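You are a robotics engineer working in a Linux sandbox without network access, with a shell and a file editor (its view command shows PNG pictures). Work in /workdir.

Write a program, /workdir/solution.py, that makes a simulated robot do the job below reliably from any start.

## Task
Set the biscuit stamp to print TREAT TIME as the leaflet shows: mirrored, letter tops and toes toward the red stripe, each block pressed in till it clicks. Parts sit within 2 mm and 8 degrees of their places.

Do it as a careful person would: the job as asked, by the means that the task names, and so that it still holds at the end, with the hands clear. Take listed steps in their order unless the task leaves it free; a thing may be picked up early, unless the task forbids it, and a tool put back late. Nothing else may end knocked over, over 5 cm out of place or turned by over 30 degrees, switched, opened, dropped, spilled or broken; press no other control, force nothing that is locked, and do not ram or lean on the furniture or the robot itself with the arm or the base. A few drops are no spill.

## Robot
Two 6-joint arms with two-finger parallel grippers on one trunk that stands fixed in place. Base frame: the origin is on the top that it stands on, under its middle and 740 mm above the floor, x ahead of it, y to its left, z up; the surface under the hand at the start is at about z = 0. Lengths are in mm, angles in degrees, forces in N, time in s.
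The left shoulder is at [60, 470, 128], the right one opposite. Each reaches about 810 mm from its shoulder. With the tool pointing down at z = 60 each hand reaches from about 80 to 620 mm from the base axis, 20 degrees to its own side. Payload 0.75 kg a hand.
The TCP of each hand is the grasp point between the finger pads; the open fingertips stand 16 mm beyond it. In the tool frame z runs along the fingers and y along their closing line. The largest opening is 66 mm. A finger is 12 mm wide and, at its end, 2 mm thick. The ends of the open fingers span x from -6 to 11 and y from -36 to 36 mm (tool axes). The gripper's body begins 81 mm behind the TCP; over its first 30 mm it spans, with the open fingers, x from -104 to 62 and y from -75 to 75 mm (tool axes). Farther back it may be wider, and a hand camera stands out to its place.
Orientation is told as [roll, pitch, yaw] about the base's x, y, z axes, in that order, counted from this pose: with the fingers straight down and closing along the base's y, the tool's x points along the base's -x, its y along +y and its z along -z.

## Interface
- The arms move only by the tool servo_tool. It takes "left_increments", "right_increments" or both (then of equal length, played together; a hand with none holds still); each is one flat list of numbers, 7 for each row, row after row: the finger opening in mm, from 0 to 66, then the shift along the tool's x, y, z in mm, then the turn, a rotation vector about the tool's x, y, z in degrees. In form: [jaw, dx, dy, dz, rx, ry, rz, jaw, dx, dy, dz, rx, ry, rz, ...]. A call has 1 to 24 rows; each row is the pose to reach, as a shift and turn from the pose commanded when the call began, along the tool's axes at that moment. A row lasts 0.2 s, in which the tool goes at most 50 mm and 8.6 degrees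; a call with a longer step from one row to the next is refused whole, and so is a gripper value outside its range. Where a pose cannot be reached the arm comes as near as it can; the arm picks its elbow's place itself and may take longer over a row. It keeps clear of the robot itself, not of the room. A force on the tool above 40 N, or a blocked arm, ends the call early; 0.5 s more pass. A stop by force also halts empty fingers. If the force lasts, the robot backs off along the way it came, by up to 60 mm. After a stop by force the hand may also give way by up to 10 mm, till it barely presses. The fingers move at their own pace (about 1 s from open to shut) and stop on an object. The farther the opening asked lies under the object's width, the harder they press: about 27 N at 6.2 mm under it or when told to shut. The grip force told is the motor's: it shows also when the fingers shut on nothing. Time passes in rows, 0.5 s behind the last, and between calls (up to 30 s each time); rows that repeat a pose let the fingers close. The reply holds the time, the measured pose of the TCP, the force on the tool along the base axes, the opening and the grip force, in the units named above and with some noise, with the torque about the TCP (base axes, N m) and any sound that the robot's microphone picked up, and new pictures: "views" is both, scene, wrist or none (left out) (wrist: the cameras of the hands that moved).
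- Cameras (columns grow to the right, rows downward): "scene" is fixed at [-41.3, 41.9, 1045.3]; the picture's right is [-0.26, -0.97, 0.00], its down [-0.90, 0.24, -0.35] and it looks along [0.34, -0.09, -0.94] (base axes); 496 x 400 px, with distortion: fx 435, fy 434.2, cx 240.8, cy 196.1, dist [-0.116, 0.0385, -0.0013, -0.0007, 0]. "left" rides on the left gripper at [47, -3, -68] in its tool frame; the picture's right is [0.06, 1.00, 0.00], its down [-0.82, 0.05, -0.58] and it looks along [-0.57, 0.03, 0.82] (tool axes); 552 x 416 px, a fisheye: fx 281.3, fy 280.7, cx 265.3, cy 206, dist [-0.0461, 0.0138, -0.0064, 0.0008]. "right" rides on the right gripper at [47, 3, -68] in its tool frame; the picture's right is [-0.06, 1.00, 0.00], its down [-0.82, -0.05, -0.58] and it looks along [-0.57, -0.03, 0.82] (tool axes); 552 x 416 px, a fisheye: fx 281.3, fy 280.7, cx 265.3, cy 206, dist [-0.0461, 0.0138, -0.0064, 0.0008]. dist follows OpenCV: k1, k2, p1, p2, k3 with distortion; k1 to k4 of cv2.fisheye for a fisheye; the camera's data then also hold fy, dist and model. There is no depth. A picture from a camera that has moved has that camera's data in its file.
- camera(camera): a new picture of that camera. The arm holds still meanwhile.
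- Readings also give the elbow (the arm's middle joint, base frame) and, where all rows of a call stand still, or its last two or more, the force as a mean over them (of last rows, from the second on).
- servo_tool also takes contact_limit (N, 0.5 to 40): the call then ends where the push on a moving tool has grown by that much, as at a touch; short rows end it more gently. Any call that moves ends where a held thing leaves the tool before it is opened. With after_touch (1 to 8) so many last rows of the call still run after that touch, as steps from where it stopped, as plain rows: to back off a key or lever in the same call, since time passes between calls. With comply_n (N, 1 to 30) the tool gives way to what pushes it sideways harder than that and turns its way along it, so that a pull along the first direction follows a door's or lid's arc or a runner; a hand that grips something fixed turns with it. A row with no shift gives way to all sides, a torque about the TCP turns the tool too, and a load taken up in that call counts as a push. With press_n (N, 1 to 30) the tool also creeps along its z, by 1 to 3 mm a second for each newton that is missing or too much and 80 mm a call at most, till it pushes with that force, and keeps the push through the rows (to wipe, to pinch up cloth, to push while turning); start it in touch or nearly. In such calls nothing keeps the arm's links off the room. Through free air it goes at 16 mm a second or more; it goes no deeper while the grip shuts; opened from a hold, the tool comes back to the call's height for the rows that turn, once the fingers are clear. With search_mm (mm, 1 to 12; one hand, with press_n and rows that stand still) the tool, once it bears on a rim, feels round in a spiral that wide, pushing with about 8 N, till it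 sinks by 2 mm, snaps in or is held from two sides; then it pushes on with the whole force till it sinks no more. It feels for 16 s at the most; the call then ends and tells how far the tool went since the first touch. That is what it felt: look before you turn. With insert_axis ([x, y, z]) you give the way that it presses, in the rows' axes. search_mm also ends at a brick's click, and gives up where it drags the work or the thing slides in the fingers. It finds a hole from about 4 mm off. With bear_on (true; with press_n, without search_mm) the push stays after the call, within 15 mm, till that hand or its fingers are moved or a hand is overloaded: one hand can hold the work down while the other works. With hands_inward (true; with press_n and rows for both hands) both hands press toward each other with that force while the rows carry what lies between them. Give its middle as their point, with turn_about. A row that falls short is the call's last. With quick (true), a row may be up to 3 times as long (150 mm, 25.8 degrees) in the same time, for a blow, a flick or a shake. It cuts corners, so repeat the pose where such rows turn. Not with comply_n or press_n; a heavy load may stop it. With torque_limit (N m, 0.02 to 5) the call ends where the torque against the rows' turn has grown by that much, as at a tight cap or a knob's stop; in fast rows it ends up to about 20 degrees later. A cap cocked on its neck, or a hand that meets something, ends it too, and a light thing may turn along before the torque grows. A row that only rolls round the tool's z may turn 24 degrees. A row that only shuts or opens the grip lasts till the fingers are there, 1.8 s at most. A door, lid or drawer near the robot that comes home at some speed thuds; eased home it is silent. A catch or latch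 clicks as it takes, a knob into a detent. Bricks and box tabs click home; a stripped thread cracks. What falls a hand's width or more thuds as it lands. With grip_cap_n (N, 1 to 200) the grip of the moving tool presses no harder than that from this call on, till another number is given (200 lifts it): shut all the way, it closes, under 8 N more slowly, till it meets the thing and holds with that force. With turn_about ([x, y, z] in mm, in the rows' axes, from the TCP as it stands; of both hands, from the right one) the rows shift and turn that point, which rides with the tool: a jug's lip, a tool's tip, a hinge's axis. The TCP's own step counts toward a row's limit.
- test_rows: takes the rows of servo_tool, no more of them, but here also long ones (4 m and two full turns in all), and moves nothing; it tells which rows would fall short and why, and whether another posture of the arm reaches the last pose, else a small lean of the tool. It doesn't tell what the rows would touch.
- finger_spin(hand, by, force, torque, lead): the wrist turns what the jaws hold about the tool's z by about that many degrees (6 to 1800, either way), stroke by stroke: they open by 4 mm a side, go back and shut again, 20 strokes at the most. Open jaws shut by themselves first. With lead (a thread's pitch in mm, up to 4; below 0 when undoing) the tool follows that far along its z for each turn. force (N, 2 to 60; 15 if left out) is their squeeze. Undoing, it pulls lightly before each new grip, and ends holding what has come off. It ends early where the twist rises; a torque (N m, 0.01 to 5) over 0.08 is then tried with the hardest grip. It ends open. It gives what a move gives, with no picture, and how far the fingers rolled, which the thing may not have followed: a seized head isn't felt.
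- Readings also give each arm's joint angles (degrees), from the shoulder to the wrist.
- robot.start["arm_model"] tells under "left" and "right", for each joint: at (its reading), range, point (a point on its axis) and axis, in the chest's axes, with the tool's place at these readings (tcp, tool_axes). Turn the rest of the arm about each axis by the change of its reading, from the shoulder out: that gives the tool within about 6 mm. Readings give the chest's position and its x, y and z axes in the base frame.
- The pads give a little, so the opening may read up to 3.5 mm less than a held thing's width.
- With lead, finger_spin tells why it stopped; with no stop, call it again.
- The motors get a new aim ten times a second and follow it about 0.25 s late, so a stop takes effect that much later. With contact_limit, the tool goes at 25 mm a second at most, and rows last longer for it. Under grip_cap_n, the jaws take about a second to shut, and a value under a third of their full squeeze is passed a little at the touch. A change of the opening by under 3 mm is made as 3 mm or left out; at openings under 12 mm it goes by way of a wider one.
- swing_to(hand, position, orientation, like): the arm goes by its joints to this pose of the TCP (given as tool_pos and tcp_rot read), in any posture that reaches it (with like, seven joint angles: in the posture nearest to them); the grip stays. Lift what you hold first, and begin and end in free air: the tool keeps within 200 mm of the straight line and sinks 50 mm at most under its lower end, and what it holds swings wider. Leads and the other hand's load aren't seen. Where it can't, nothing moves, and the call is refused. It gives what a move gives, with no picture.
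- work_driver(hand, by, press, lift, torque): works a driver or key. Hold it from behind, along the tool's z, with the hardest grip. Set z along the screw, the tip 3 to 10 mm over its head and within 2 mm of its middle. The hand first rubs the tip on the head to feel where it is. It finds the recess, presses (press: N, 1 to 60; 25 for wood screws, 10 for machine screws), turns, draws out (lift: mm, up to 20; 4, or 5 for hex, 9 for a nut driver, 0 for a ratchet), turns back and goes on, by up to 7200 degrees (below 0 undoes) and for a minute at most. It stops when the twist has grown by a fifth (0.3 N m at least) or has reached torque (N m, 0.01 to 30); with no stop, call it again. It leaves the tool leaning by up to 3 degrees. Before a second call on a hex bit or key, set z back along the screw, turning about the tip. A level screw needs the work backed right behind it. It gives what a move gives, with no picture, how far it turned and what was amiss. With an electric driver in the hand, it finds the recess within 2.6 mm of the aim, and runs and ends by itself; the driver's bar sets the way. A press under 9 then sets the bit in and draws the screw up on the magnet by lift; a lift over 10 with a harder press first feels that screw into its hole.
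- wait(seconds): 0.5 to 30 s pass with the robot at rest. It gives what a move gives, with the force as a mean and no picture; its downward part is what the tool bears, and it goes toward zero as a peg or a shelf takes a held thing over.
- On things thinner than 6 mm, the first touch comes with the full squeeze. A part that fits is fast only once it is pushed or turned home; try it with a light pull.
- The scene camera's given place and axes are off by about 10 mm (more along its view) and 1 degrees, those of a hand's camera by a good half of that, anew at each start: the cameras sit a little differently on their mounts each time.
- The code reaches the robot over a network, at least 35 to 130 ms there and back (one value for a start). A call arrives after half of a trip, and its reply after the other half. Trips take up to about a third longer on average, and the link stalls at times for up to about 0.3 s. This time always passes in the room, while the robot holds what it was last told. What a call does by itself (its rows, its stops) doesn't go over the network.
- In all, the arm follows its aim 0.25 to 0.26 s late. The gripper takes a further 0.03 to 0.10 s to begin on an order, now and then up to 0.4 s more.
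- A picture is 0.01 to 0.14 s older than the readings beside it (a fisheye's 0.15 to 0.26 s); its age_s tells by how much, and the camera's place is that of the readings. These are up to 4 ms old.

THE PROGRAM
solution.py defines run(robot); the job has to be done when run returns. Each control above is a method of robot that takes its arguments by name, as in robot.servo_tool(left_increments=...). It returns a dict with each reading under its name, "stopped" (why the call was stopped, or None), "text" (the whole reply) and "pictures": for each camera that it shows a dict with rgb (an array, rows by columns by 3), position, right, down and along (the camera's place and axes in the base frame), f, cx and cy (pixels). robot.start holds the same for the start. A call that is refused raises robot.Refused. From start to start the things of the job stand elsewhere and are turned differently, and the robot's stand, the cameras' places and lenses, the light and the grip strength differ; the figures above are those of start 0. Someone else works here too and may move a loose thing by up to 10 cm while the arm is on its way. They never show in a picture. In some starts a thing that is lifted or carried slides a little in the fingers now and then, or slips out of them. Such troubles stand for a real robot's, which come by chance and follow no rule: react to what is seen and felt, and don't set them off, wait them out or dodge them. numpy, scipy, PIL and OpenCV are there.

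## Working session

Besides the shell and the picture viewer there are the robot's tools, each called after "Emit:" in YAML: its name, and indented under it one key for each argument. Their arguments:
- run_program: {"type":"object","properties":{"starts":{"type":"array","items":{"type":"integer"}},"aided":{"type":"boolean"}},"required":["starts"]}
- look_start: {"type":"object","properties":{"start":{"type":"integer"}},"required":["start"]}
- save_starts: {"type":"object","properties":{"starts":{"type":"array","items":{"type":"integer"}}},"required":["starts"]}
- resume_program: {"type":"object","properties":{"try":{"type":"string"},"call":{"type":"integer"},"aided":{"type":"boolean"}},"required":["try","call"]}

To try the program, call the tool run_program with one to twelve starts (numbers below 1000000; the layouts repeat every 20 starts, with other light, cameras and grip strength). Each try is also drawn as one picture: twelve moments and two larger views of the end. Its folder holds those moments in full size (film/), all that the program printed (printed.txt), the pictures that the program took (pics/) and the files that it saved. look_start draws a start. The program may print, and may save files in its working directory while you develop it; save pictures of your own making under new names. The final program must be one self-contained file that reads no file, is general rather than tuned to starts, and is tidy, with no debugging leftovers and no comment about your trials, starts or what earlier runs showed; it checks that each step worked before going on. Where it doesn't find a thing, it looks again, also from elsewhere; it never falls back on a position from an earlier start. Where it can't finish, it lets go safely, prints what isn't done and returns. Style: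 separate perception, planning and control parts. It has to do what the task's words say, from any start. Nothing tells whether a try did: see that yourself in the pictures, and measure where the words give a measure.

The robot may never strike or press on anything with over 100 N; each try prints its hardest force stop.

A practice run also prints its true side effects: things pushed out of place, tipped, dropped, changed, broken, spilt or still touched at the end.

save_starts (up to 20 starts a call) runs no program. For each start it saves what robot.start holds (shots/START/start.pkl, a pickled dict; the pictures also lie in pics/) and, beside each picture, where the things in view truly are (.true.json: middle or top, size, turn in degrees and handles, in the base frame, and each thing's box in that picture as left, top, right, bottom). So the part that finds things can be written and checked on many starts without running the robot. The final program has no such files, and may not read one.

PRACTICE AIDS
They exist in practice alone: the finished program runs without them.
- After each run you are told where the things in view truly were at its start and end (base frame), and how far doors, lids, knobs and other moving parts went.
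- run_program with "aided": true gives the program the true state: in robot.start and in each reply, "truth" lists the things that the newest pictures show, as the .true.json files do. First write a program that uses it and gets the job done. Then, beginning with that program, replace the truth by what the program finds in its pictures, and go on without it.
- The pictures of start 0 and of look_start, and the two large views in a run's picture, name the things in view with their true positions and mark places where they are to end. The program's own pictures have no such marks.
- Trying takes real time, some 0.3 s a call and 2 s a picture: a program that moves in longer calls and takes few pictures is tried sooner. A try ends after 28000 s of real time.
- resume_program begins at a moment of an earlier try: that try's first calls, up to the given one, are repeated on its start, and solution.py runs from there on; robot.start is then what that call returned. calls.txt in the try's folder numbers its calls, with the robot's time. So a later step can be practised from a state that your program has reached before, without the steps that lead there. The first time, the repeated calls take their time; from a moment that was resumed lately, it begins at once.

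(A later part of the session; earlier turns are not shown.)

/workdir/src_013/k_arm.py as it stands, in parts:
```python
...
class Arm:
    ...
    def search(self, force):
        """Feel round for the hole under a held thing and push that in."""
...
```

```bash
cd /workdir; cat > dev/sum.py <<'E'
import sys,re,numpy as np
for run in sys.argv[1:]:
    L=open(f'/workdir/runs/{run}/out.txt',errors='ignore').read().splitlines()
    print('==',run,L[-1][:60]); cur=''
    for l in L:
        if '  dip' in l: v=re.search(r'\[(.*?)\]',l).group(1).split(); cur+=f' {float(v[2]):.0f}({float(v[0]):+.1f},{float(v[1]):+.1f})'
        elif ' pushed' in l: cur+=' P'+l.split()[2]
        elif 'SEAT' in l: w=l.split(); print(' ',w[0],w[2],w[3],cur,'OK' if 'False) [' in l and l.endswith('True') else l[l.index('SEAT'):]); cur=''
        elif 'TROUBLE' in l or ('   ! ' in l and 'snap' not in l): print(' ',cur,l[:150]); cur=''
E
python dev/sum.py 017_start0 017_start1 017_start2 017_start4; awk '$1>=880' runs/017_start0/out.txt | cut -c1-130 | tail -50
```

```text
== 017_start0 1098 -- 9 set 0 sure 0 unsure  cpu 76
  208 1 E  2(+0.2,-0.0) P14 P22 OK
  262 8 E  0(-0.5,-0.1) P14 OK
  333 2 M  16(-0.1,+0.6) 16(-0.7,-0.2) 10(-0.4,-0.1) 5(+1.6,+0.6) 1(+0.3,+0.1) P14 OK
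  444 9 R  11(+1.2,+0.7) 2(+0.2,+0.3) P14 OK
  509 4 T  2(-0.2,-0.2) P14 OK
  582 7 A  10(-0.5,-0.2) 2(+0.5,+0.6) P14 OK
  657 0 paw  11(+0.1,-0.0) 2(+0.1,-0.5) P14 OK
  736 3 I  12(-0.8,+0.1) 2(-0.3,+0.2) P14 P22 OK
  852 11 paw  6(-0.2,-0.2) 6(+0.2,+0.4) 2(+0.8,+0.1) P14 OK
== 017_start1 1252 -- 12 set 0 sure 0 unsure  cpu 94
  213 4 T  2(+0.4,-0.4) P14 P22 OK
  269 8 E  2(-0.2,-0.2) P14 OK
  360 9 R  10(+0.3,+0.1) 1(+0.1,+0.0) P14 P22 OK
  437 2 M  1(-0.3,-0.4) P14 P22 OK
  530 3 I  13(-0.6,-1.4) 12(+0.6,-0.0) 4(+0.6,+0.1) 3(+0.3,-0.6) P14 P22 OK
  617 5 bone  10(+0.6,+0.6) 2(-0.2,+0.1) P14 P22 OK
  758 11 paw  2(+0.3,-0.1) P14 OK
  851 0 paw  1(-0.2,-0.2) P14 OK
  955 6 T  10(-1.7,-0.1) 3(+0.5,-0.6) P14 OK
  1053 10 T  10(-0.1,-0.6) 2(+0.1,-0.1) P14 P22 OK
  1122 7 A  15(-1.1,-0.1) 15(-1.1,-0.8) 11(+0.1,-0.2) 2(+0.5,+0.4) P14 OK
  1252 1 E  11(-0.3,+0.7) 5(+0.6,-0.4) 2(+0.1,-0.0) P14 P22 OK
== 017_start2 1211 -- 12 set 0 sure 0 unsure  cpu 79
  231 8 E  2(-0.3,-0.5) P14 OK
  284 1 E  0(-0.2,-0.7) P14 P22 OK
  371 5 bone  7(-0.6,-0.2) 2(+1.0,+0.6) P14 OK
  435 7 A  11(+0.5,+0.4) 3(-0.1,-0.3) P14 P22 OK
  505 2 M  9(+0.1,+0.2) 1(-0.2,+0.3) P14 OK
  607 10 T  6(-0.5,-0.2) 2(+0.4,-0.1) P14 P22 OK
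   13(-1.1,-0.0) 14(+0.4,+0.5) 14(-1.4,-0.7) 13(-0.5,+0.5) 16(-0.7,-0.6) 15(-0.0,+0.2) 14(+1.1,+0.2) 16(+1.6,-0.1) 9(-4.2,+0.3) 7(-4.0,+0.2) 731 TROUBLE the block didn't go into its pocket
  785 4 T  12(-0.6,+0.1) 4(+0.6,+0.1) 7(-1.2,-0.3) 4(+0.4,-0.0) 7(-0.7,-0.0) 6(-0.6,+0.7) 6(-0.4,-0.9) 6(-0.1,+0.3) 2(+0.1,-0.4) P14 OK
  867 6 T  10(-0.4,+0.3) 1(+0.1,+0.6) P14 P22 OK
  953 3 I  15(-1.1,+0.1) 10(+0.4,+0.1) 1(+0.4,-0.5) P14 OK
  1008 9 R  10(+1.1,-0.7) 2(+0.2,-0.4) P14 P22 OK
  1127 0 paw  10(+1.8,-0.1) 1(-0.0,-0.3) P14 P22 OK
  1211 11 paw  11(-0.5,+0.5) 1(+0.1,-0.2) P14 OK
== 017_start4 1266 -- 12 set 0 sure 0 unsure  cpu 96
   200 TROUBLE the left arm was stopped on its way
  259 9 R  2(-0.6,-0.7) P14 P22 P30 OK
  311 11 paw  2(+0.2,-0.5) P14 OK
  367 3 I  2(+0.3,-0.1) P14 P22 OK
  434 8 E  10(+0.2,+0.6) 6(+2.0,-0.2) 1(+0.1,-0.2) P14 P22 OK
  498 0 paw  7(-0.9,-0.3) 2(-0.3,+0.1) P14 P22 OK
  609 4 T  10(-0.9,+0.4) 5(+0.1,+0.3) 3(-0.0,-0.1) 6(-0.7,-0.6) 2(+0.2,-0.1) P14 OK
  695 1 E  13(-0.8,-0.3) 14(-0.6,+0.9) 12(+0.7,-0.9) 1(+1.0,-0.8) P14 P22 OK
  841 5 bone  11(+1.3,+0.4) 1(-0.3,-0.5) P14 OK
  904 6 T  10(-2.1,-0.4) 1(+0.9,+0.1) P14 P22 OK
  990 7 A  8(-0.4,-0.6) 1(+0.3,-0.4) P14 OK
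  1063 10 T  10(-0.1,+0.3) 1(+0.0,+0.6) P14 P22 OK
  1266 2 M  14(+0.9,-0.9) 12(+0.9,+0.8) 3(+0.4,+0.1) 5(-0.8,-0.5) 6(+0.0,+2.2) 5(+0.2,+0.5) 1(-1.2,+0.3) P14 OK
890   identify [ 209.09 -298.2 ] flat [ 204.8  -297.01   21.48] 0.97 whole True
890   identify [ 191.59 -218.2 ] flat [ 191.85 -203.46   20.39] -0.47 whole False
890   identify [ 184.09 -143.2 ] inverted [ 185.81 -116.71   23.12] -0.38 whole False
890 -- 9 set 0 sure 2 unsure  cpu 61
899   identify [160.   35.1] inverted [155.42  33.67  10.59] -0.16 whole False
899   identify [140.  187.6] inverted [145.46 194.91  10.27] -0.11 whole False
899 -- 9 set 0 sure 1 unsure  cpu 62
903   identify [177.45 258.41] flat [176.98 254.05  21.25] 0.92 whole True
903 -- 9 set 0 sure 0 unsure  cpu 62
934 -- 9 set 0 sure 3 unsure  cpu 63
939   identify [ 439.2  -143.12] flat [ 435.36 -149.27   21.92] 0.97 whole True
939   identify [461.7  -63.12] inverted [467.63 -42.67  22.59] -0.41 whole False
939 -- 9 set 0 sure 2 unsure  cpu 64
943   identify [ 208.33 -297.92] flat [ 204.78 -296.69   21.27] 0.95 whole True
943   identify [ 190.83 -215.42] inverted [ 190.31 -197.63   22.87] -0.46 whole False
943   identify [ 183.33 -140.42] inverted [ 189.43 -129.64   23.25] -0.39 whole False
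943 -- 9 set 0 sure 1 unsure  cpu 65
951   identify [177.63 254.89] flat [177.34 254.13  20.51] 0.98 whole True
951 -- 9 set 0 sure 0 unsure  cpu 66
982 -- 9 set 0 sure 3 unsure  cpu 67
986   identify [ 441.32 -144.21] flat [ 435.5  -149.09   21.22] 0.98 whole True
986   identify [456.32 -56.71] inverted [464.33 -39.11  22.61] -0.51 whole False
986 -- 9 set 0 sure 2 unsure  cpu 67
990   identify [ 206.62 -298.54] flat [ 204.92 -296.58   21.17] 0.96 whole True
990   identify [ 191.62 -216.04] inverted [ 190.28 -197.82   23.03] -0.41 whole False
990   identify [ 189.12 -186.04] flat [ 192.65 -159.23   21.09] -0.43 whole False
990 -- 9 set 0 sure 1 unsure  cpu 69
998   identify [177.67 254.84] flat [177.31 254.42  20.83] 0.95 whole True
998 -- 9 set 0 sure 0 unsure  cpu 70
1028 -- 9 set 0 sure 5 unsure  cpu 70
1033   identify [232.93 -44.3 ] inverted [241.43 -45.09  22.5 ] -1.0 whole False
1033 -- 9 set 0 sure 4 unsure  cpu 71
1036   identify [ 204.24 -296.48] flat [ 204.81 -296.95   20.97] 0.88 whole True
1036 -- 9 set 0 sure 3 unsure  cpu 71
1040   identify [ 441.07 -143.79] flat [ 435.62 -149.44   21.86] 0.98 whole True
1040   identify [331.07 -46.29] inverted [323.43 -49.73  22.5 ] -1.0 whole False
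1040 -- 9 set 0 sure 2 unsure  cpu 72
1047 -- 9 set 0 sure 1 unsure  cpu 72
1050   identify [178.66 255.72] flat [177.43 254.43  20.94] 0.97 whole True
1050 -- 9 set 0 sure 0 unsure  cpu 73
1083 -- 9 set 0 sure 3 unsure  cpu 73
1087   identify [ 440.53 -143.8 ] flat [ 435.65 -149.43   21.46] 0.98 whole True
1087 -- 9 set 0 sure 2 unsure  cpu 74
1091   identify [ 207.9  -297.99] flat [ 204.92 -296.82   21.22] 0.97 whole True
1091   identify [ 192.9  -212.99] flat [ 191.75 -199.39   20.61] -0.47 whole False
1091 -- 9 set 0 sure 1 unsure  cpu 75
1098   identify [151.67 175.37] inverted [151.94 189.6   22.51] -0.74 whole False
1098   identify [176.67 255.37] flat [177.07 254.79  21.2 ] 0.96 whole True
1098   identify [351.67 332.87] inverted [373.26 346.86  10.5 ] -0.36 whole False
1098 -- 9 set 0 sure 0 unsure  cpu 76
```

View /workdir/runs/017_start1/film.png

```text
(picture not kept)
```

```bash
cd /workdir && wc -l src/* && cat src/l_job.py
```

```text
   99 src/a_head.py
   48 src/b_models.py
  168 src/c_picture.py
  106 src/d_bar.py
   45 src/e_fingers.py
  231 src/f_blocks.py
   80 src/g_glyph.py
   67 src/g_stock.py
  133 src/h_kin.py
  152 src/i_paths.py
  174 src/j_plan.py
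  153 src/k_arm.py
  440 src/l_job.py
 1896 total
# =============================================================================
# The job
# =============================================================================

# Views of the bar for the calibration, for the right arm: offset from its middle, yaw and lean.
CALIBRATION_VIEWS = (((0, -40, 170), 0, 0), ((0, -40, 120), 45, 0), ((0, -40, 100), 90, 0), ((0, -100, 90), 90, 0),
                     ((-20, -90, 150), -30, 0), ((-20, -60, 140), -80, 0), ((-60, -100, 110), 0, -20), ((20, -60, 130), 0, 30))
MAX_STEPS, MAX_SEARCHES, MAX_ATTEMPTS, MAX_DIPS = 300, 6, 12, 10


class Job:
    def __init__(self, robot):
        self.robot = robot
        self.arms = [Arm(robot, hand) for hand in ("left", "right")]
        self.world = World([arm.kinematics.shoulder for arm in self.arms])
        self.unparked = list(self.arms)
        self.grasp = self.held = None
        self.clicked, self.unpressed = set(), set()
        self.searches, self.bar_checked = 0, False

    # ---- getting about ----

    def travel(self, arm, posture, jaw):
        """Take an arm to a posture along a clear way; its jaws stay shut on a block."""
        hold, jaw = (self.grasp.hold, 0) if self.grasp and self.grasp.arm is arm else (None, jaw)
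        for _ in range(2):
            path = route(self.world, arm.kinematics, arm.true_joints, posture, max(jaw, arm.opening), hold)
            if path is None:
                raise Trouble(f"there is no clear way for the {arm.hand} arm")
            if not arm.follow(path, jaw):
                raise Trouble(f"the {arm.hand} arm was stopped on its way")
            if np.abs(arm.true_joints - posture).max() < 2.5:
                return
        raise Trouble(f"the {arm.hand} arm didn't arrive")

    def park(self, arm):
        if arm in self.unparked:
            rest = tool_pose(arm.kinematics.shoulder * [1, 0.96, 0] + [170, 0, 250], -20 * arm.side)
            self.travel(arm, arm.kinematics.posture(rest), OPEN)
            self.unparked.remove(arm)

    def go(self, arm, posture, jaw=OPEN):
        """Travel, once the other arm is out of the way."""
        for other in self.arms:
            if other is not arm:
                self.park(other)
        self.unparked = [arm]
        self.travel(arm, posture, jaw)

    # ---- looking ----

    def scene_picture(self):
        for arm in self.arms:
            self.park(arm)
        return Picture(self.robot.camera(camera="scene")["pictures"]["scene"])

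    def find_bar(self):
        """Find the bar from afar, then calibrate both arms on close views of it."""
        for place in self.places_from_afar():
            self.world.bar = self.world.board = place
            if all(self.calibrate_arm(arm) for arm in self.arms):
                return
        raise Trouble("the stamp bar wasn't found")

    def places_from_afar(self):
        """Likely poses of the bar in a new picture of the scene camera."""
        picture = self.scene_picture()
        middle = inverse(picture.frame) @ level_pose(260, 0, 0)
        for place in bar_places(picture, middle, (200, 200), np.arange(-180, 180, 4), 3):
            yield picture.frame @ place

    def find_bar_again(self):
        """Look at the whole bar from above: where it was, else where the scene camera has it."""
        world = self.world
        for place in itertools.chain([world.bar], self.places_from_afar()):
            for arm, posture in itertools.islice(viewpoints(world, self.arms, place[:3, 3], 80), 1):
                self.go(arm, posture)
                picture = arm.look()
                fit = fit_bar(picture, inverse(picture.frame) @ place, world.filled, self.load_in(picture, arm), 60)
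                trace("bar", picture, fit, world.bar)
                if fit.rating > 80:
                    bar = picture.frame @ fit.frame
                    world.bar = level_pose(*bar[:2, 3], heading(bar[:3, 0]))
                    return
        raise Trouble("the stamp bar wasn't found again")

    def load_in(self, picture, arm):
        """The pose, in the camera's frame, of the block that this arm holds, if any."""
        return inverse(picture.frame) @ picture.tool @ self.grasp.hold if self.grasp and self.grasp.arm is arm else None

    def calibrate_arm(self, arm):
        world, calibration, pictures = self.world, arm.calibration, []
        calibration.views = []
        for offset, yaw, lean in CALIBRATION_VIEWS:
            position = world.bar[:3, 3] * [1, 1, 0] + np.array(offset) * [1, -arm.side, 1]
            posture = arm.kinematics.posture(tool_pose(position, -arm.side * yaw, lean))
            if arm.kinematics.room(posture) < 3 or world.clearance(arm.kinematics, posture, OPEN)[0] < 12:
                continue
            self.go(arm, posture)
            if not pictures:
                calibration.seen_mount = find_mount([arm.look()], arm.opening, arm.told_mount)
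            picture = arm.look()
            pictures.append(picture)
            fit = fit_bar(picture, inverse(picture.frame) @ world.bar, rough=25 if calibration.views else 70, free=True)
            trace("calview", arm.hand, untwist(inverse(world.bar) @ picture.frame @ fit.frame), fit.support, fit.count)
            if fit.support > 0.7:
                calibration.add(picture.joints, fit)
                world.bar = world.board = calibrate([other.calibration for other in self.arms], world.bar)
        if len(calibration.views) < 4:
            return False
        calibration.seen_mount = find_mount(pictures, arm.opening, arm.told_mount)
        world.bar = world.board = calibrate([other.calibration for other in self.arms], world.bar)
        trace("cal", arm.hand, calibration.values, world.bar[:3, 3], heading(world.bar[:3, 0]))
        return True

    def survey(self):
        """Look over the board and the table round it for blocks; each time from other places."""
        world, spread = self.world, np.random.default_rng(self.searches)
        for arm in sorted(self.arms, key=lambda arm: arm not in self.unparked):
            for x, y in ((-60, 90), (100, 90), (100, 270), (-60, 270)):
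                place = world.board[:3, 3] + [x, y * arm.side, -20] + min(self.searches, 3) * spread.uniform(-30, 30, 3) * [1, 1, 0]
                for _, posture in itertools.islice(viewpoints(world, [arm], place, 140), 1):
                    self.go(arm, posture)
                    note_spots(world, arm.look(), 450)
        if self.searches:
            note_spots(world, self.scene_picture(), 1400)
        self.searches += 1

    def inspect(self, block):
        """Take a close look at a place where there may be a block; each time from another side."""
        world = self.world
        for arm, posture in viewpoints(world, self.arms, block.position):
            tool = arm.kinematics.forward(posture)
            if all(angle_between(tool, earlier) > 50 for earlier in block.views):
                block.views.append(tool)
                self.go(arm, posture)
                picture = arm.look()
                note_blocks(world, picture, 220)
                if block.sighted is picture and len(block.views) < 4:
                    return
                break
        if block in world.blocks:
            world.blocks.remove(block)

    def look_at_load(self):
        """Measure how the block sits in the fingers, unless its glyph shows that it hasn't moved; returns the picture."""
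        grasp, block = self.grasp, self.held
        picture = grasp.arm.look()
        if grasp.arm.opening < 10:
            raise Trouble("a block slipped out of the fingers")

        def mark():
            return block.glyph and find_mark(picture, self.load_in(picture, grasp.arm), block.glyph, picture.beyond_lens)

        now = mark()
        trace("mark", now, grasp.mark)
        if now is None or grasp.mark is None or np.linalg.norm(now - grasp.mark) > 1.0:
            fit = fit_held(picture, grasp.hold)
            trace("held", picture, fit, grasp.hold)
            if fit.support > (0.55 if rest_of(picture.tool @ fit.frame) == "upright" else 0.78):
                grasp.hold = fit.frame
        block.frame = picture.tool @ grasp.hold
        note_glyph(picture, block, picture.beyond_lens)
        grasp.hold = inverse(picture.tool) @ block.frame
        grasp.mark = mark()
        return picture

    def look_at_bar(self, arm, picture):
        """The bar's pose as a close picture has it; None if it doesn't show where it was."""
        world = self.world
        fit = fit_bar(picture, inverse(picture.frame) @ world.bar, world.filled, self.load_in(picture, arm))
        trace("bar", picture, fit, world.bar)
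        bar = picture.frame @ fit.frame
        change = untwist(inverse(world.bar) @ bar) * [1, 1, 0, 0, 0, 1]
        if fit.rating < 25 or np.linalg.norm(change[:2]) > 5 or abs(change[5]) > 2:
            return None
        world.bar = world.bar @ twist(0.4 * change)
        return bar

    # ---- handling ----

    def pick(self, block, grasp):
        """Look at the block from just above, and take it if the plan still holds."""
        world, arm = self.world, grasp.arm
        planned = grasp.tool(block.frame)
        block.attempts += 1
        block.missed.append(planned)
        self.go(arm, arm.kinematics.posture(shifted(planned, HOVER * Z)), grasp.opening)
        block.missed.pop()
        picture = arm.look()
        confirm_block(picture, block)
        note_blocks(world, picture, 170)
        plan = plan_grasp(world, self.arms, [block]) if block.sure and block in world.blocks else None
        if plan is None:
            return
        grasp = plan[1]
        target = grasp.tool(block.frame)
        if grasp.arm is not arm or distance(target, planned) > 10 or angle_between(target, planned) > 12:
            return
        block.missed.append(target)
        if not (arm.line(shifted(target, 14 * Z), 8) and arm.line(target, 8)):
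            raise Trouble("the fingers met something on their way down")
        arm.settle(target, 1.2, 3)
        trace("at", arm, target)
        if distance(arm.tool, target) > 4:
            block.doubt()
            raise Trouble("the fingers didn't get round the block")
        arm.grip(0)
        trace("at", arm, target)
        if abs(arm.opening - grasp.width + 1.2) > 2.8:
            block.doubt()
            arm.grip(grasp.opening)
            raise Trouble("the fingers didn't close on the block")
        grasp.hold = shifted(grasp.hold, ((inverse(arm.tool) @ block.frame)[:3, 3] - grasp.hold[:3, 3]) * [1, 0, 1])
        world.blocks.remove(block)
        self.grasp, self.held, block.missed = grasp, block, []
        if not arm.line(shifted(target, HOVER * Z)):
            raise Trouble("the block couldn't be lifted")

    def put_away(self):
        """Put the held block into its pocket if it can go there, else set it down."""
        grasp, block = self.grasp, self.held
        grasp.tries += 1
        self.look_at_load()
        pocket = block.glyph and grasp.tries <= 3 and plan_pocket(self.world, grasp, block.glyph)
        if pocket:
            self.insert(*pocket)
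        elif grasp.tries <= 8:
            self.set_down()
        else:
            self.lay_down()

    def set_down(self):
        world, grasp, block, arm = self.world, self.grasp, self.held, self.grasp.arm
        plan = plan_set_down(world, self.arms, grasp, block, arm.tool)
        if plan is None:
            raise Trouble("there is no place to set a block down")
        trace("setdown", plan)
        hold = grasp.hold
        self.go(arm, arm.kinematics.posture(shifted(plan.tool, HOVER * Z)))
        picture = self.look_at_load()
        cover_block(picture, picture.hidden, inverse(picture.frame) @ block.frame, 6)
        note_blocks(world, picture, 170)
        target = shifted(plan.tool, (lowest_point(plan.tool @ hold) - lowest_point(plan.tool @ grasp.hold)) * Z)
        if tilt(target @ grasp.hold) > tilt(target @ hold) + 4 or not has_room(world, grasp, target, None)[0] \
                or any(distance(other.frame, plan.frame) < 35 for other in world.blocks):
            return
        if not (arm.line(shifted(target, 10 * Z), 8) and arm.line(target, 5, touching=True)) or distance(arm.tool, target) > 5:
            world.blocks.append(Block(plan.frame))
            raise Trouble("the block met something on its way down")
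        trace("at", arm, target)
        resting = levelled(arm.tool @ grasp.hold)
        block.frame = pose(np.r_[resting[:2, 3], plan.frame[2, 3]], resting[:3, :3])
        world.blocks.append(block)
        self.let_go()

    def let_go(self):
        arm, opening = self.grasp.arm, self.grasp.opening
        self.grasp = self.held = None
        arm.grip(opening)
        if not arm.line(shifted(arm.tool, HOVER * Z)):
            raise Trouble("the hand couldn't be drawn back")

    def insert(self, index, place):
        """Bring the held block over its pocket, look, lower it in and press it home."""
        world, grasp, block, arm = self.world, self.grasp, self.held, self.grasp.arm
        self.go(arm, arm.kinematics.posture(shifted(grasp.tool(world.bar @ place), ABOVE_SEAT * Z)))
        hold = grasp.hold
        bar = self.look_at_bar(arm, self.look_at_load())
        if bar is None and not self.bar_checked:
            self.find_bar_again()
            self.bar_checked = True
            return
        bar, self.bar_checked = world.bar if bar is None else bar, False
        if block.glyph != ROW[index] or block.readings < 2 or angle_between(hold, grasp.hold) > 10 \
                or not plan_pocket(world, grasp, block.glyph):
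            return
        target = grasp.tool(pose((bar @ place)[:3, 3], turn(heading(bar[:3, 0]) * Z) @ place[:3, :3]))
        self.lower_into_pocket(arm, target, [side * bar[:3, 0] for side in (-1, 1) if index + side in world.filled])
        if self.press_in(arm):
            self.clicked.add(index)
        else:
            self.look_at_load()
            if block.position[2] > (bar @ place)[2, 3] + 4:
                raise Trouble("the block slid in the fingers and didn't go into its pocket")
            self.unpressed.add(index)
        world.filled.add(index)
        self.let_go()
        self.check_seat(arm, index)

    @staticmethod
    def lower_into_pocket(arm, target, neighbours):
        """Pass the neighbours' heads, then the pocket's rim; a block that stops on either is lifted and aimed anew."""
        search, arm.clicked = PocketSearch(target), False
        arm.settle(shifted(target, 27 * Z), 1.0, 3)
        past_heads = not neighbours
        for _ in range(MAX_DIPS):
            if past_heads:
                free = arm.dip(shifted(search.best(), 7 * Z), 3, 8)
            else:
                free = arm.dip(shifted(search.best(), 15 * Z - 0.8 * sum(neighbours)), 3.5, 5.5)
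            trace("dip", arm, target)
            height = arm.tool[2, 3] - target[2, 3]
            if arm.clicked or free and height < 3.3:
                return
            if not free:
                break
            if past_heads or height > 12.3:
                search.missed(arm.tool, (1.2, 9.0) if height > 12.3 else (0.8, 0.8))
            past_heads = height <= 12.3
        raise Trouble("the block didn't go into its pocket")

    @staticmethod
    def press_in(arm):
        """Push harder and harder until it clicks; returns whether it did."""
        for force in (14, 22, 30, 38, 46):
            if arm.clicked or not arm.push(force):
                break
            trace("pushed", force, arm.force, arm.tool[:3, 3], arm.clicked)
        arm.relax()
        return arm.clicked

    def check_seat(self, arm, index):
        """See from above that the right block stands in a pocket; returns the bar's pose, unless it is empty."""
        world, picture = self.world, arm.look()
        bar = self.look_at_bar(arm, picture)
        bar = world.bar if bar is None else bar
        found = read_glyph(picture, inverse(picture.frame) @ bar @ seat(index), play=2.0)
        trace("seat", picture, bar @ seat(index), index, found, index not in self.unpressed)
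        if found is None and index in self.unpressed:
            world.filled.remove(index)
            self.unpressed.remove(index)
            self.clicked.discard(index)
            world.blocks.append(Block(world.bar @ seat(index)))
            raise Trouble("a block isn't in its pocket")
        if found not in (None, (ROW[index], False)):
            self.clicked.discard(index)
        return bar

    def press_home(self, index):
        """Press with the shut fingers on a block that may not be fast."""
        arm, tool = plan_press(self.world, self.arms, index)
        self.go(arm, arm.kinematics.posture(shifted(self.world.bar @ tool, 15 * Z)), 40)
        top = self.check_seat(arm, index) @ tool
        arm.grip(0)
        arm.line(shifted(top, 5 * Z), 5)
        arm.settle(shifted(top, 5 * Z), 0.8, 3)
        arm.clicked = False
        arm.line(top, 5, touching=True)
        if self.press_in(arm):
            self.clicked.add(index)
        self.unpressed.remove(index)
        arm.line(shifted(top, HOVER * Z))

    def recover(self):
        """After trouble: get the hand up, and note a block that it has lost."""
        for arm in self.unparked:
            if self.world.clearance(arm.kinematics, arm.true_joints, arm.opening, load=self.grasp and self.grasp.hold)[0] < 15:
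                arm.line(shifted(arm.tool, HOVER * Z))
        if self.grasp:
            arm = self.grasp.arm
            lost = Block(pose(np.r_[(arm.tool @ self.grasp.hold)[:2, 3], 22]))
            arm.grip(0)
            if arm.opening < 10:
                self.world.blocks.append(lost)
                self.grasp = self.held = None

    # ---- the whole ----

    def step(self):
        """Do the next thing; returns False when there is nothing left to do or to try."""
        world = self.world
        if any(arm.popped for arm in self.arms):
            self.unpressed |= world.filled
            for arm in self.arms:
                arm.popped = False
        sure = [block for block in world.blocks if block.sure]
        if len(sure) + len(world.filled) + bool(self.held) >= len(ROW):
            world.blocks = sure
        doubtful = [block for block in world.blocks if not block.sure]
        if self.held:
            self.put_away()
        elif self.unpressed:
            self.press_home(min(self.unpressed))
        elif len(world.filled) == len(ROW):
            return False
        elif doubtful:
            here = self.unparked[0].tool if self.unparked else world.bar
            self.inspect(min(doubtful, key=lambda block: distance(block.frame, here)))
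        elif plan := plan_grasp(world, self.arms, [block for block in sure if block.attempts < MAX_ATTEMPTS]):
            trace("plan", *plan)
            self.pick(*plan)
        elif self.searches < MAX_SEARCHES:
            self.survey()
        else:
            return False
        return True

    def work(self):
        for _ in range(MAX_STEPS):
            trace("state", self)
            try:
                if not self.step():
                    return
            except Trouble as trouble:
                trace("TROUBLE", trouble)
                print(f"Trying again: {trouble}.")
                self.recover()

    def finish(self):
        """Let go of what is still held, get both hands clear and tell what isn't done."""
        for action in [self.lay_down] * bool(self.held) + [lambda arm=arm: self.park(arm) for arm in self.arms]:
            try:
                action()
            except (Trouble, self.robot.Refused) as trouble:
                print(f"While clearing up: {trouble}.")
        done = self.clicked - self.unpressed
        left = [f"{index + 1} ({glyph})" for index, glyph in enumerate(ROW) if index not in done]
        print("Not done: the right block hasn't clicked into pocket " + ", ".join(left) + "." if left else "The stamp is set.")

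    def lay_down(self):
        """Lower the held block straight down till it bears on something, and let go."""
        arm = self.grasp.arm
        for _ in range(40):
            goal = shifted(arm.tool, -6 * Z)
            if not arm.line(goal, 6, touching=True) or arm.tool[2, 3] > goal[2, 3] + 4.5:
                break
        self.world.blocks.append(Block(pose((arm.tool @ self.grasp.hold)[:3, 3])))
        self.let_go()


def run(robot):
    job = Job(robot)
    trace("start", robot.start)
    try:
        job.find_bar()
        job.work()
    except (Trouble, robot.Refused) as trouble:
        print(f"Giving up: {trouble}.")
    job.finish()
```

```bash
cd /workdir && cat src/a_head.py src/b_models.py src/c_picture.py src/d_bar.py
```

```text
"""Set the biscuit stamp to print TREAT TIME.

Parts of this file: geometry and part models, perception, arm calibration,
planning, control, and the job itself (run).  Lengths are in mm, angles in degrees.
"""
import itertools

import cv2
import numpy as np
from scipy.optimize import least_squares

# =============================================================================
# Geometry
# =============================================================================

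X, Y, Z = np.eye(3)
FINGERS_DOWN = np.diag([-1.0, 1.0, -1.0])


def turn(vector):
    """Rotation matrix of a rotation vector."""
    return cv2.Rodrigues(np.radians(np.asarray(vector, float)))[0]


def turn_vector(matrix):
    """Rotation vector of a rotation matrix."""
    skew = np.array([matrix[2, 1] - matrix[1, 2], matrix[0, 2] - matrix[2, 0], matrix[1, 0] - matrix[0, 1]]) / 2
    sine, cosine = np.linalg.norm(skew), (np.trace(matrix) - 1) / 2
    if cosine < -0.9:
        return np.degrees(cv2.Rodrigues(np.ascontiguousarray(matrix))[0].ravel())
    return np.degrees(skew * (np.arctan2(sine, cosine) / sine if sine > 1e-12 else 1.0))


def pose(position=(0, 0, 0), rotation=None):
    """A 4 x 4 pose, or a stack of them."""
    position, rotation = np.asarray(position, float), np.eye(3) if rotation is None else rotation
    result = np.zeros(np.broadcast_shapes(position.shape[:-1], rotation.shape[:-2]) + (4, 4))
    result[..., :3, :3], result[..., :3, 3], result[..., 3, 3] = rotation, position, 1.0
    return result


def twist(six):
    """Pose from a shift and a rotation vector."""
    return pose(six[:3], turn(six[3:]))


def untwist(frame):
    return np.r_[frame[:3, 3], turn_vector(frame[:3, :3])]


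def inverse(frame):
    return pose(-frame[:3, :3].T @ frame[:3, 3], frame[:3, :3].T)


def carry(frame, points):
    """Points moved by a pose, or by each of a stack of poses."""
    if frame.ndim == 2:
        return np.asarray(points, float) @ frame[:3, :3].T + frame[:3, 3]
    return points @ np.swapaxes(frame[:, :3, :3], 1, 2) + frame[:, None, :3, 3]


def shifted(frame, shift):
    return pose(frame[..., :3, 3] + shift, frame[..., :3, :3])


def unit(vectors):
    return vectors / (np.linalg.norm(vectors, axis=-1, keepdims=True) + 1e-12)


def nearest_rotation(matrix):
    u, _, v = np.linalg.svd(matrix)
    return u @ v


def heading(vector):
    return np.degrees(np.arctan2(vector[..., 1], vector[..., 0]))


def wrap(angle):
    return (angle + 180) % 360 - 180


def distance(a, b):
    return float(np.linalg.norm(a[:3, 3] - b[:3, 3]))


def angle_between(a, b):
    return float(np.linalg.norm(turn_vector(a[:3, :3].T @ b[:3, :3])))


def box_corners(low, high):
    return np.array(list(itertools.product(*zip(low, high))), float)


def tool_pose(position, yaw, lean=0.0):
    """Fingers down, turned by yaw; a positive lean lifts the side of the hand camera."""
    return pose(position, turn(yaw * Z) @ FINGERS_DOWN @ turn(lean * Y))


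# =============================================================================
# The parts
# =============================================================================

# Bar frame: x along the row of pockets, y toward the red stripe, z up, origin on the middle of its top.
PITCH, POCKET, POCKET_DEPTH = 18.0, (14.75, 20.8), 8.0
BAR_HALF, STRIPE_FROM, BAR_TOP, BOARD_TOP = (113.0, 19.0), 13.4, 43.0, 12.0
BAR = ((-116, -22, -31), (116, 22, 0))
# The board, the cradle on it and the room that the leaflets stand in, in the frame of the bar in its cradle.
BOARD, CRADLE = ((-320, -108, -60), (320, 212, -31)), ((-131, -31, -31), (131, 31, -22))
LEAFLET_FACE, BEHIND_BOARD = pose([0, 220, -BAR_TOP], turn(-25 * X)), ((-600, 295, -60), (600, 600, 230))
# The leaflet's row as seen from above, left to right with the stripe on top.
ROW = ("paw", "E", "M", "I", "T", "bone", "T", "A", "E", "R", "T", "paw")

# Block frame: as the bar's when the block is set; origin in the middle of its head.
HEAD = (np.array([-8.5, -12.0, -7.5]), np.array([8.5, 12.0, 7.5]))
FOOT = (np.array([-6.9, -10.0, -14.5]), np.array([6.9, 10.0, -7.5]))
GLYPH = (np.array([-6.8, -9.6, 7.5]), np.array([6.8, 9.6, 10.5]))
BLOCK = (np.array([-8.5, -12.0, -14.5]), np.array([8.5, 12.0, 10.5]))
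HEAD_ROUND, FOOT_ROUND = 0.6, 1.1


class Block:
    """A loose block.  Unless it is `sure`, only its place is known; once its glyph is read, y points to that one's top."""

    def __init__(self, frame, sure=False):
        self.frame, self.sure = frame, sure
        self.glyph, self.readings = None, 0
        self.views, self.sighted = [], None
        self.attempts, self.missed = 0, []

    def doubt(self):
        self.sure, self.glyph, self.readings, self.views = False, None, 0, []

    @property
    def position(self):
        return self.frame[:3, 3]


def pocket_x(index):
    return (index - (len(ROW) - 1) / 2) * PITCH


def seat(index):
    """Pose, in the bar's frame, of a block that is set."""
    return pose([pocket_x(index), 0, -HEAD[0][2]])


# =============================================================================
# Perception
# =============================================================================

class Picture:
    """One picture with its lens.  `frame` is the best known pose of the camera in the base frame."""

    def __init__(self, data):
        self.rgb = np.ascontiguousarray(np.asarray(data["rgb"])[..., :3], dtype=np.float32)
        self.smooth = cv2.GaussianBlur(self.rgb, (0, 0), 0.7)
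        self.size = np.array(self.rgb.shape[1::-1])
        self.focal = np.array([data["f"], data.get("fy", data["f"])], float)
        self.centre = np.array([data["cx"], data["cy"]], float)
        self.fisheye = data.get("model") == "fisheye"
        self.dist = np.asarray(data.get("dist", np.zeros(5)), float)
        axes = np.array([data["right"], data["down"], data["along"]], float).T
        self.told = pose(data["position"], nearest_rotation(axes))
        self.frame = self.told
        self.hidden = np.zeros(self.rgb.shape[:2], np.uint8)
        if self.fisheye:
            self.hidden[:] = 1
            cv2.circle(self.hidden, tuple(int(c) for c in self.size // 2), int(0.5 * self.size[0]), 0, -1)
        self.beyond_lens = self.hidden.copy()

    def project(self, points):
        """Pixels of points given in the camera's frame."""
        k, flat, depth = self.dist, points[..., :2], points[..., 2:]
        if self.fisheye:
            radius = np.linalg.norm(flat, axis=-1, keepdims=True) + 1e-9
            theta = np.arctan2(radius, depth)
            t2 = np.minimum(theta * theta, 2.0)
            return flat * (theta * (1 + t2 * (k[0] + t2 * (k[1] + t2 * (k[2] + t2 * k[3])))) / radius) \
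                * self.focal + self.centre
        flat = flat / np.maximum(depth, 1e-3)
        a, b = flat[..., 0], flat[..., 1]
        r2 = a * a + b * b
        gain = 1 + r2 * (k[0] + r2 * (k[1] + r2 * k[4]))
        bent = np.stack([a * gain + 2 * k[2] * a * b + k[3] * (r2 + 2 * a * a),
                         b * gain + k[2] * (r2 + 2 * b * b) + 2 * k[3] * a * b], -1)
        return bent * self.focal + self.centre

    def pixels(self, points):
        """Pixels of points given in the base frame."""
        return self.project(carry(inverse(self.frame), points))

    def rays(self, pixels):
        """Directions, in the camera's frame, of pixels."""
        pixels = np.asarray(pixels, float).reshape(-1, 1, 2)
        lens = np.array([[self.focal[0], 0, self.centre[0]], [0, self.focal[1], self.centre[1]], [0, 0, 1]])
        undo = cv2.fisheye.undistortPoints if self.fisheye else cv2.undistortPoints
        flat = undo(pixels, lens, self.dist).reshape(-1, 2)
        return unit(np.c_[flat, np.ones(len(flat))])

    def on_level(self, pixels, height):
        """Where the rays of pixels meet a level plane."""
        rays, eye = self.rays(pixels) @ self.frame[:3, :3].T, self.frame[:3, 3]
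        return eye + rays * ((height - eye[2]) / np.minimum(rays[:, 2:], -1e-3))

    def sample(self, pixels, image=None):
        image = self.smooth if image is None else image
        pixels = np.asarray(pixels, np.float32)
        return cv2.remap(image, pixels[..., 0], pixels[..., 1], cv2.INTER_LINEAR, borderMode=cv2.BORDER_REPLICATE)

    def shows(self, pixels, hidden=None, rim=3):
        hidden = self.hidden if hidden is None else hidden
        inside = ((pixels >= rim) & (pixels < self.size - 1 - rim)).all(-1)
        index = np.clip(np.rint(pixels), 0, self.size - 1).astype(int)
        return inside & (hidden[index[..., 1], index[..., 0]] == 0)

    def cover(self, mask, points, margin=0):
        """Mark the outline of a convex body (points in the camera's frame) in a mask."""
        if (points[:, 2] > -0.5 * np.linalg.norm(points, axis=1)).all():
            hull = cv2.convexHull(np.rint(self.project(points)).astype(np.int32))
            cv2.fillConvexPoly(mask, hull, 1)
            if margin:
                cv2.polylines(mask, [hull], True, 1, 2 * margin + 1)

    def flatten(self, plane, xs, ys, hidden=None):
        """The picture as it lies on the xy plane of a frame (given in the camera's frame), and what shows."""
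        grid = np.stack([*np.meshgrid(xs, ys), np.zeros((len(ys), len(xs)))], -1)
        pixels = self.project(carry(plane, grid))
        return self.sample(pixels), self.shows(pixels, hidden)


class Edges:
    """Points on the edges of a model, each with the edge's direction and the side that faces outward."""

    def __init__(self, lines, spacing):
        points, along, outward, line_of = [], [], [], []
        for number, (start, end, out) in enumerate(lines):
            start, end = np.asarray(start, float), np.asarray(end, float)
            count = max(2, round(np.linalg.norm(end - start) / spacing))
            for share in (np.arange(count) + 0.5) / count:
                points.append(start + share * (end - start))
                along.append(unit(end - start))
                outward.append(out)
                line_of.append(number)
        self.points, self.along = np.array(points), np.array(along)
        self.outward, self.line = np.array(outward, float), np.array(line_of)

    def in_picture(self, picture, frame, chosen=slice(None)):
        """Pixels of the points and the edges' outward normals in the picture."""
        points = self.points[chosen]
        pixels = picture.project(carry(frame, points))
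        along = unit(picture.project(carry(frame, points + 0.1 * self.along[chosen])) - pixels)
        normals = along[:, ::-1] * [-1, 1]
        out = picture.project(carry(frame, points + 0.1 * self.outward[chosen])) - pixels
        return pixels, normals * np.where((normals * out).sum(1) < 0, -1, 1)[:, None]


def find_steps(picture, pixels, normals, reach, strength):
    """Along each normal, the offset and size of the best step; strength() rates colour gradients."""
    offsets = np.arange(-np.ceil(2 * reach) - 2, np.ceil(2 * reach) + 3) / 2
    colours = picture.sample(pixels[:, None] + offsets[None, :, None] * normals[:, None])
    size = strength(colours[:, 2:] - colours[:, :-2], colours[:, 1:-1])
    inner = size[:, 1:-1]
    peaks = np.where((inner >= size[:, :-2]) & (inner >= size[:, 2:]), inner, 0)
    best = (np.sqrt(np.maximum(peaks, 0)) / (1 + 0.7 * (offsets[2:-2] / reach) ** 2)).argmax(1)
    rows = np.arange(len(best))
    before, top, after = size[rows, best], size[rows, best + 1], size[rows, best + 2]
    refined = np.clip(0.25 * (before - after) / np.minimum(before - 2 * top + after, -1e-6), -0.25, 0.25)
    return offsets[best + 2] + refined, peaks[rows, best]


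MARK_WEIGHT = 4.0     # a mark counts for as much as so many edge points


class Fit:
    """A model's pose in the camera's frame and how well the picture bears it out."""

    def __init__(self, frame, support=0.0, count=0, information=None):
        self.frame, self.support, self.count, self.information = frame, support, count, information
        self.rating = -1.0


def fit_edges(picture, edges, frame, visible, strength, floor, reaches, prior, spread, marks=()):
    """Move a model until its edges lie on the picture's.

    visible(frame) picks the edge points that show; the pose is held toward `prior`
    with `spread` (mm and degrees about the model's own axes).  Marks are pairs of
    a point of the model and the pixel at which it has been found.
    """
    stiffness = np.diag(1 / np.asarray(spread, float) ** 2)
    nudges = [twist(1e-2 * step) for step in np.eye(6)]
    for reach in reaches:
        chosen = np.flatnonzero(visible(frame))
        if len(chosen) < 12:
            return Fit(frame)
        points = edges.points[chosen]
        pixels, normals = edges.in_picture(picture, frame, chosen)
        offset, size = find_steps(picture, pixels, normals, reach, strength)
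        found, count = size > floor, len(points)
        for (point, pixel), normal in itertools.product(marks, np.eye(2)):
            expected = picture.project(carry(frame, point))
            points, pixels, normals = np.vstack([points, point]), np.vstack([pixels, expected]), np.vstack([normals, normal])
            offset, found = np.r_[offset, (pixel - expected) @ normal], np.r_[found, MARK_WEIGHT]
        slope = np.stack([((picture.project(carry(frame @ nudge, points)) - pixels) * normals).sum(1) / 1e-2
                          for nudge in nudges], 1)
        drift, step = untwist(inverse(prior) @ frame), np.zeros(6)
        for scale in (0.7 * reach, 0.4 * reach, max(0.25 * reach, 0.4)):
            weight = found / (1 + ((offset - slope @ step) / scale) ** 2) ** 2 / max(0.5, 0.3 * reach) ** 2
            information = (slope.T * weight) @ slope
            step = np.linalg.solve(information + stiffness, (slope.T * weight) @ offset - stiffness @ drift)
        frame = frame @ twist(step)
    good = (found * (np.abs(offset - slope @ step) < 0.8))[:count]
    return Fit(frame, good.mean(), int(good.sum()), information)


# ---- the bar ----------------------------------------------------------------

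def bar_edges():
    lines = []
    (w, h), (half_x, half_y) = np.array(POCKET) / 2, BAR_HALF
    for index in range(len(ROW)):
        x = pocket_x(index)
        for side in (-1, 1):
            lines.append(([x + side * w, -h + 1.5, 0], [x + side * w, h - 1.5, 0], -side * X))
            lines.append(([x - w + 1.5, side * h, 0], [x + w - 1.5, side * h, 0], -side * Y))
    lines.append(([-half_x + 2, -half_y, 0], [half_x - 2, -half_y, 0], -Y))
    lines.append(([-half_x + 2, STRIPE_FROM, 0], [half_x - 2, STRIPE_FROM, 0], Y))
    for side in (-1, 1):
        for _ in range(2):
            lines.append(([side * half_x, -half_y + 1, 0], [side * half_x, STRIPE_FROM - 1, 0], side * X))
    return Edges(lines, 3.0)


BAR_EDGES = bar_edges()


def blue_falls(gradient, colour):
    """The grey frame is bluer than the wood, the stripe and the board around it."""
    return -gradient[..., 2] / (colour[..., 2].max(1, keepdims=True) + 25)


def redness(rgb):
    return (rgb[..., 0] - 1.6 * rgb[..., 1] + 0.6 * rgb[..., 2]) / (rgb.sum(-1) / 3 + 20)


def bar_pattern(xs, ys):
    """How blue and how red the bar's top is, seen straight from above."""
    x, y = np.meshgrid(xs, ys)
    top = (np.abs(x) < BAR_HALF[0]) & (np.abs(y) < BAR_HALF[1])
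    pockets = (np.abs(x % PITCH - PITCH / 2) < POCKET[0] / 2) & (np.abs(y) < POCKET[1] / 2) & (np.abs(x) < 6 * PITCH)
    stripe = top & (y > STRIPE_FROM)
    return np.stack([top & ~pockets & ~stripe, stripe], -1).astype(np.float32)


def bar_places(picture, guess, span, yaws, count):
    """Likely poses of the bar (camera frame) on the level of `guess`, within `span` of it."""
    cell = 1.5
    half = np.array([84, 18])
    pattern = cv2.GaussianBlur(bar_pattern(*(np.arange(-n, n + 1) * cell for n in half)), (0, 0), 1.2)
    pattern -= pattern.mean((0, 1))
    room = np.ceil(np.array(span) / cell).astype(int)
    places = []
    for yaw in yaws:
        plane = guess @ pose(rotation=turn(yaw * Z))
        flat, shown = picture.flatten(plane, *(np.arange(-n, n + 1) * cell for n in half + room))
        blue = flat[..., 2] / (cv2.blur(flat[..., 2], (31, 31)) + 10)
        cues = np.stack([np.clip(blue - 1, -0.6, 0.8), np.clip(redness(flat) - 0.25, 0, 0.6) * 2], -1)
        match = cv2.matchTemplate((cues * shown[..., None]).astype(np.float32), pattern, cv2.TM_CCORR)
        peaks = np.argwhere((match == cv2.dilate(match, np.ones((5, 5), np.uint8))) & (match > 0.7 * match.max()))
        places += [(match[r, c], plane @ pose([(c - room[0]) * cell, (r - room[1]) * cell, 0])) for r, c in peaks]
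    places.sort(key=lambda place: -place[0])
    return [frame for _, frame in places[:count]]


def fit_bar(picture, guess, filled=(), held=None, rough=0, free=False):
    """Pose of the bar in the camera's frame, from a guess; set blocks hide parts of it, but their glyphs mark it.

    The guess may be off by `rough`; its height and tilt are trusted unless the fit is `free`.
    """
    hidden, spread = picture.hidden.copy(), (6, 6, 6, 2, 2, 2) if free else (3, 3, 0.4, 0.2, 0.2, 1)
    if held is not None:
        cover_block(picture, hidden, held, 4)

    def refine(start, reaches, spread):
        mask, marks, shifts, missing = hidden.copy(), [], [], 0
        for index in filled:
            for score, _, shift in match_glyphs(picture, start @ seat(index), [ROW[index]], 4, hidden):
                missing += score < GOOD_MATCH
                if score >= GOOD_MATCH:
                    point = carry(seat(index), GLYPH[0][2] * Z)
                    marks.append((point, picture.project(carry(start, point + shift))))
                    shifts.append(shift)
        if marks:
            start = start @ pose(np.median(shifts, 0))
        for index, box in itertools.product(filled, (HEAD, GLYPH)):
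            picture.cover(mask, carry(start @ seat(index), box_corners(*box)), 2)

        def visible(frame):
            points = carry(frame, BAR_EDGES.points)
            steep = np.abs(unit(points) @ frame[:3, 2]) > 0.3
            return steep & picture.shows(picture.project(points), mask)

        scale = picture.focal[0] / np.linalg.norm(carry(start, BAR_EDGES.points), axis=1).min()
        reaches = [max(1.5, scale * mm) for mm in reaches]
        fit = fit_edges(picture, BAR_EDGES, start, visible, blue_falls, 0.035, reaches, start, spread, marks)
        fit.rating = fit.count * (2 - 1 / max(fit.support, 0.01)) + 12 * (len(marks) - missing)
        fit.marks = len(marks),missing
        return fit

    if rough:
        fits = [refine(start, (5, 5, 4, 3, 2, 1.5, 1, 0.5), (20, 20, 20, 4, 4, 4) if free else spread)
                for start in bar_places(picture, guess, (rough, rough), np.arange(-9, 10, 3), 5)]
        if not fits:
            return Fit(guess)
        guess = max(fits, key=lambda fit: fit.count).frame
        along = np.linspace(-PITCH, PITCH, 7 if filled else 3)
        fits = [refine(guess @ pose(shift * X), (2, 1.2, 0.7), spread) for shift in along]
        guess = max(fits, key=lambda fit: fit.rating).frame
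    return refine(refine(guess, (3, 2, 1.2, 0.7), spread).frame, (0.7, 0.5), spread)
```

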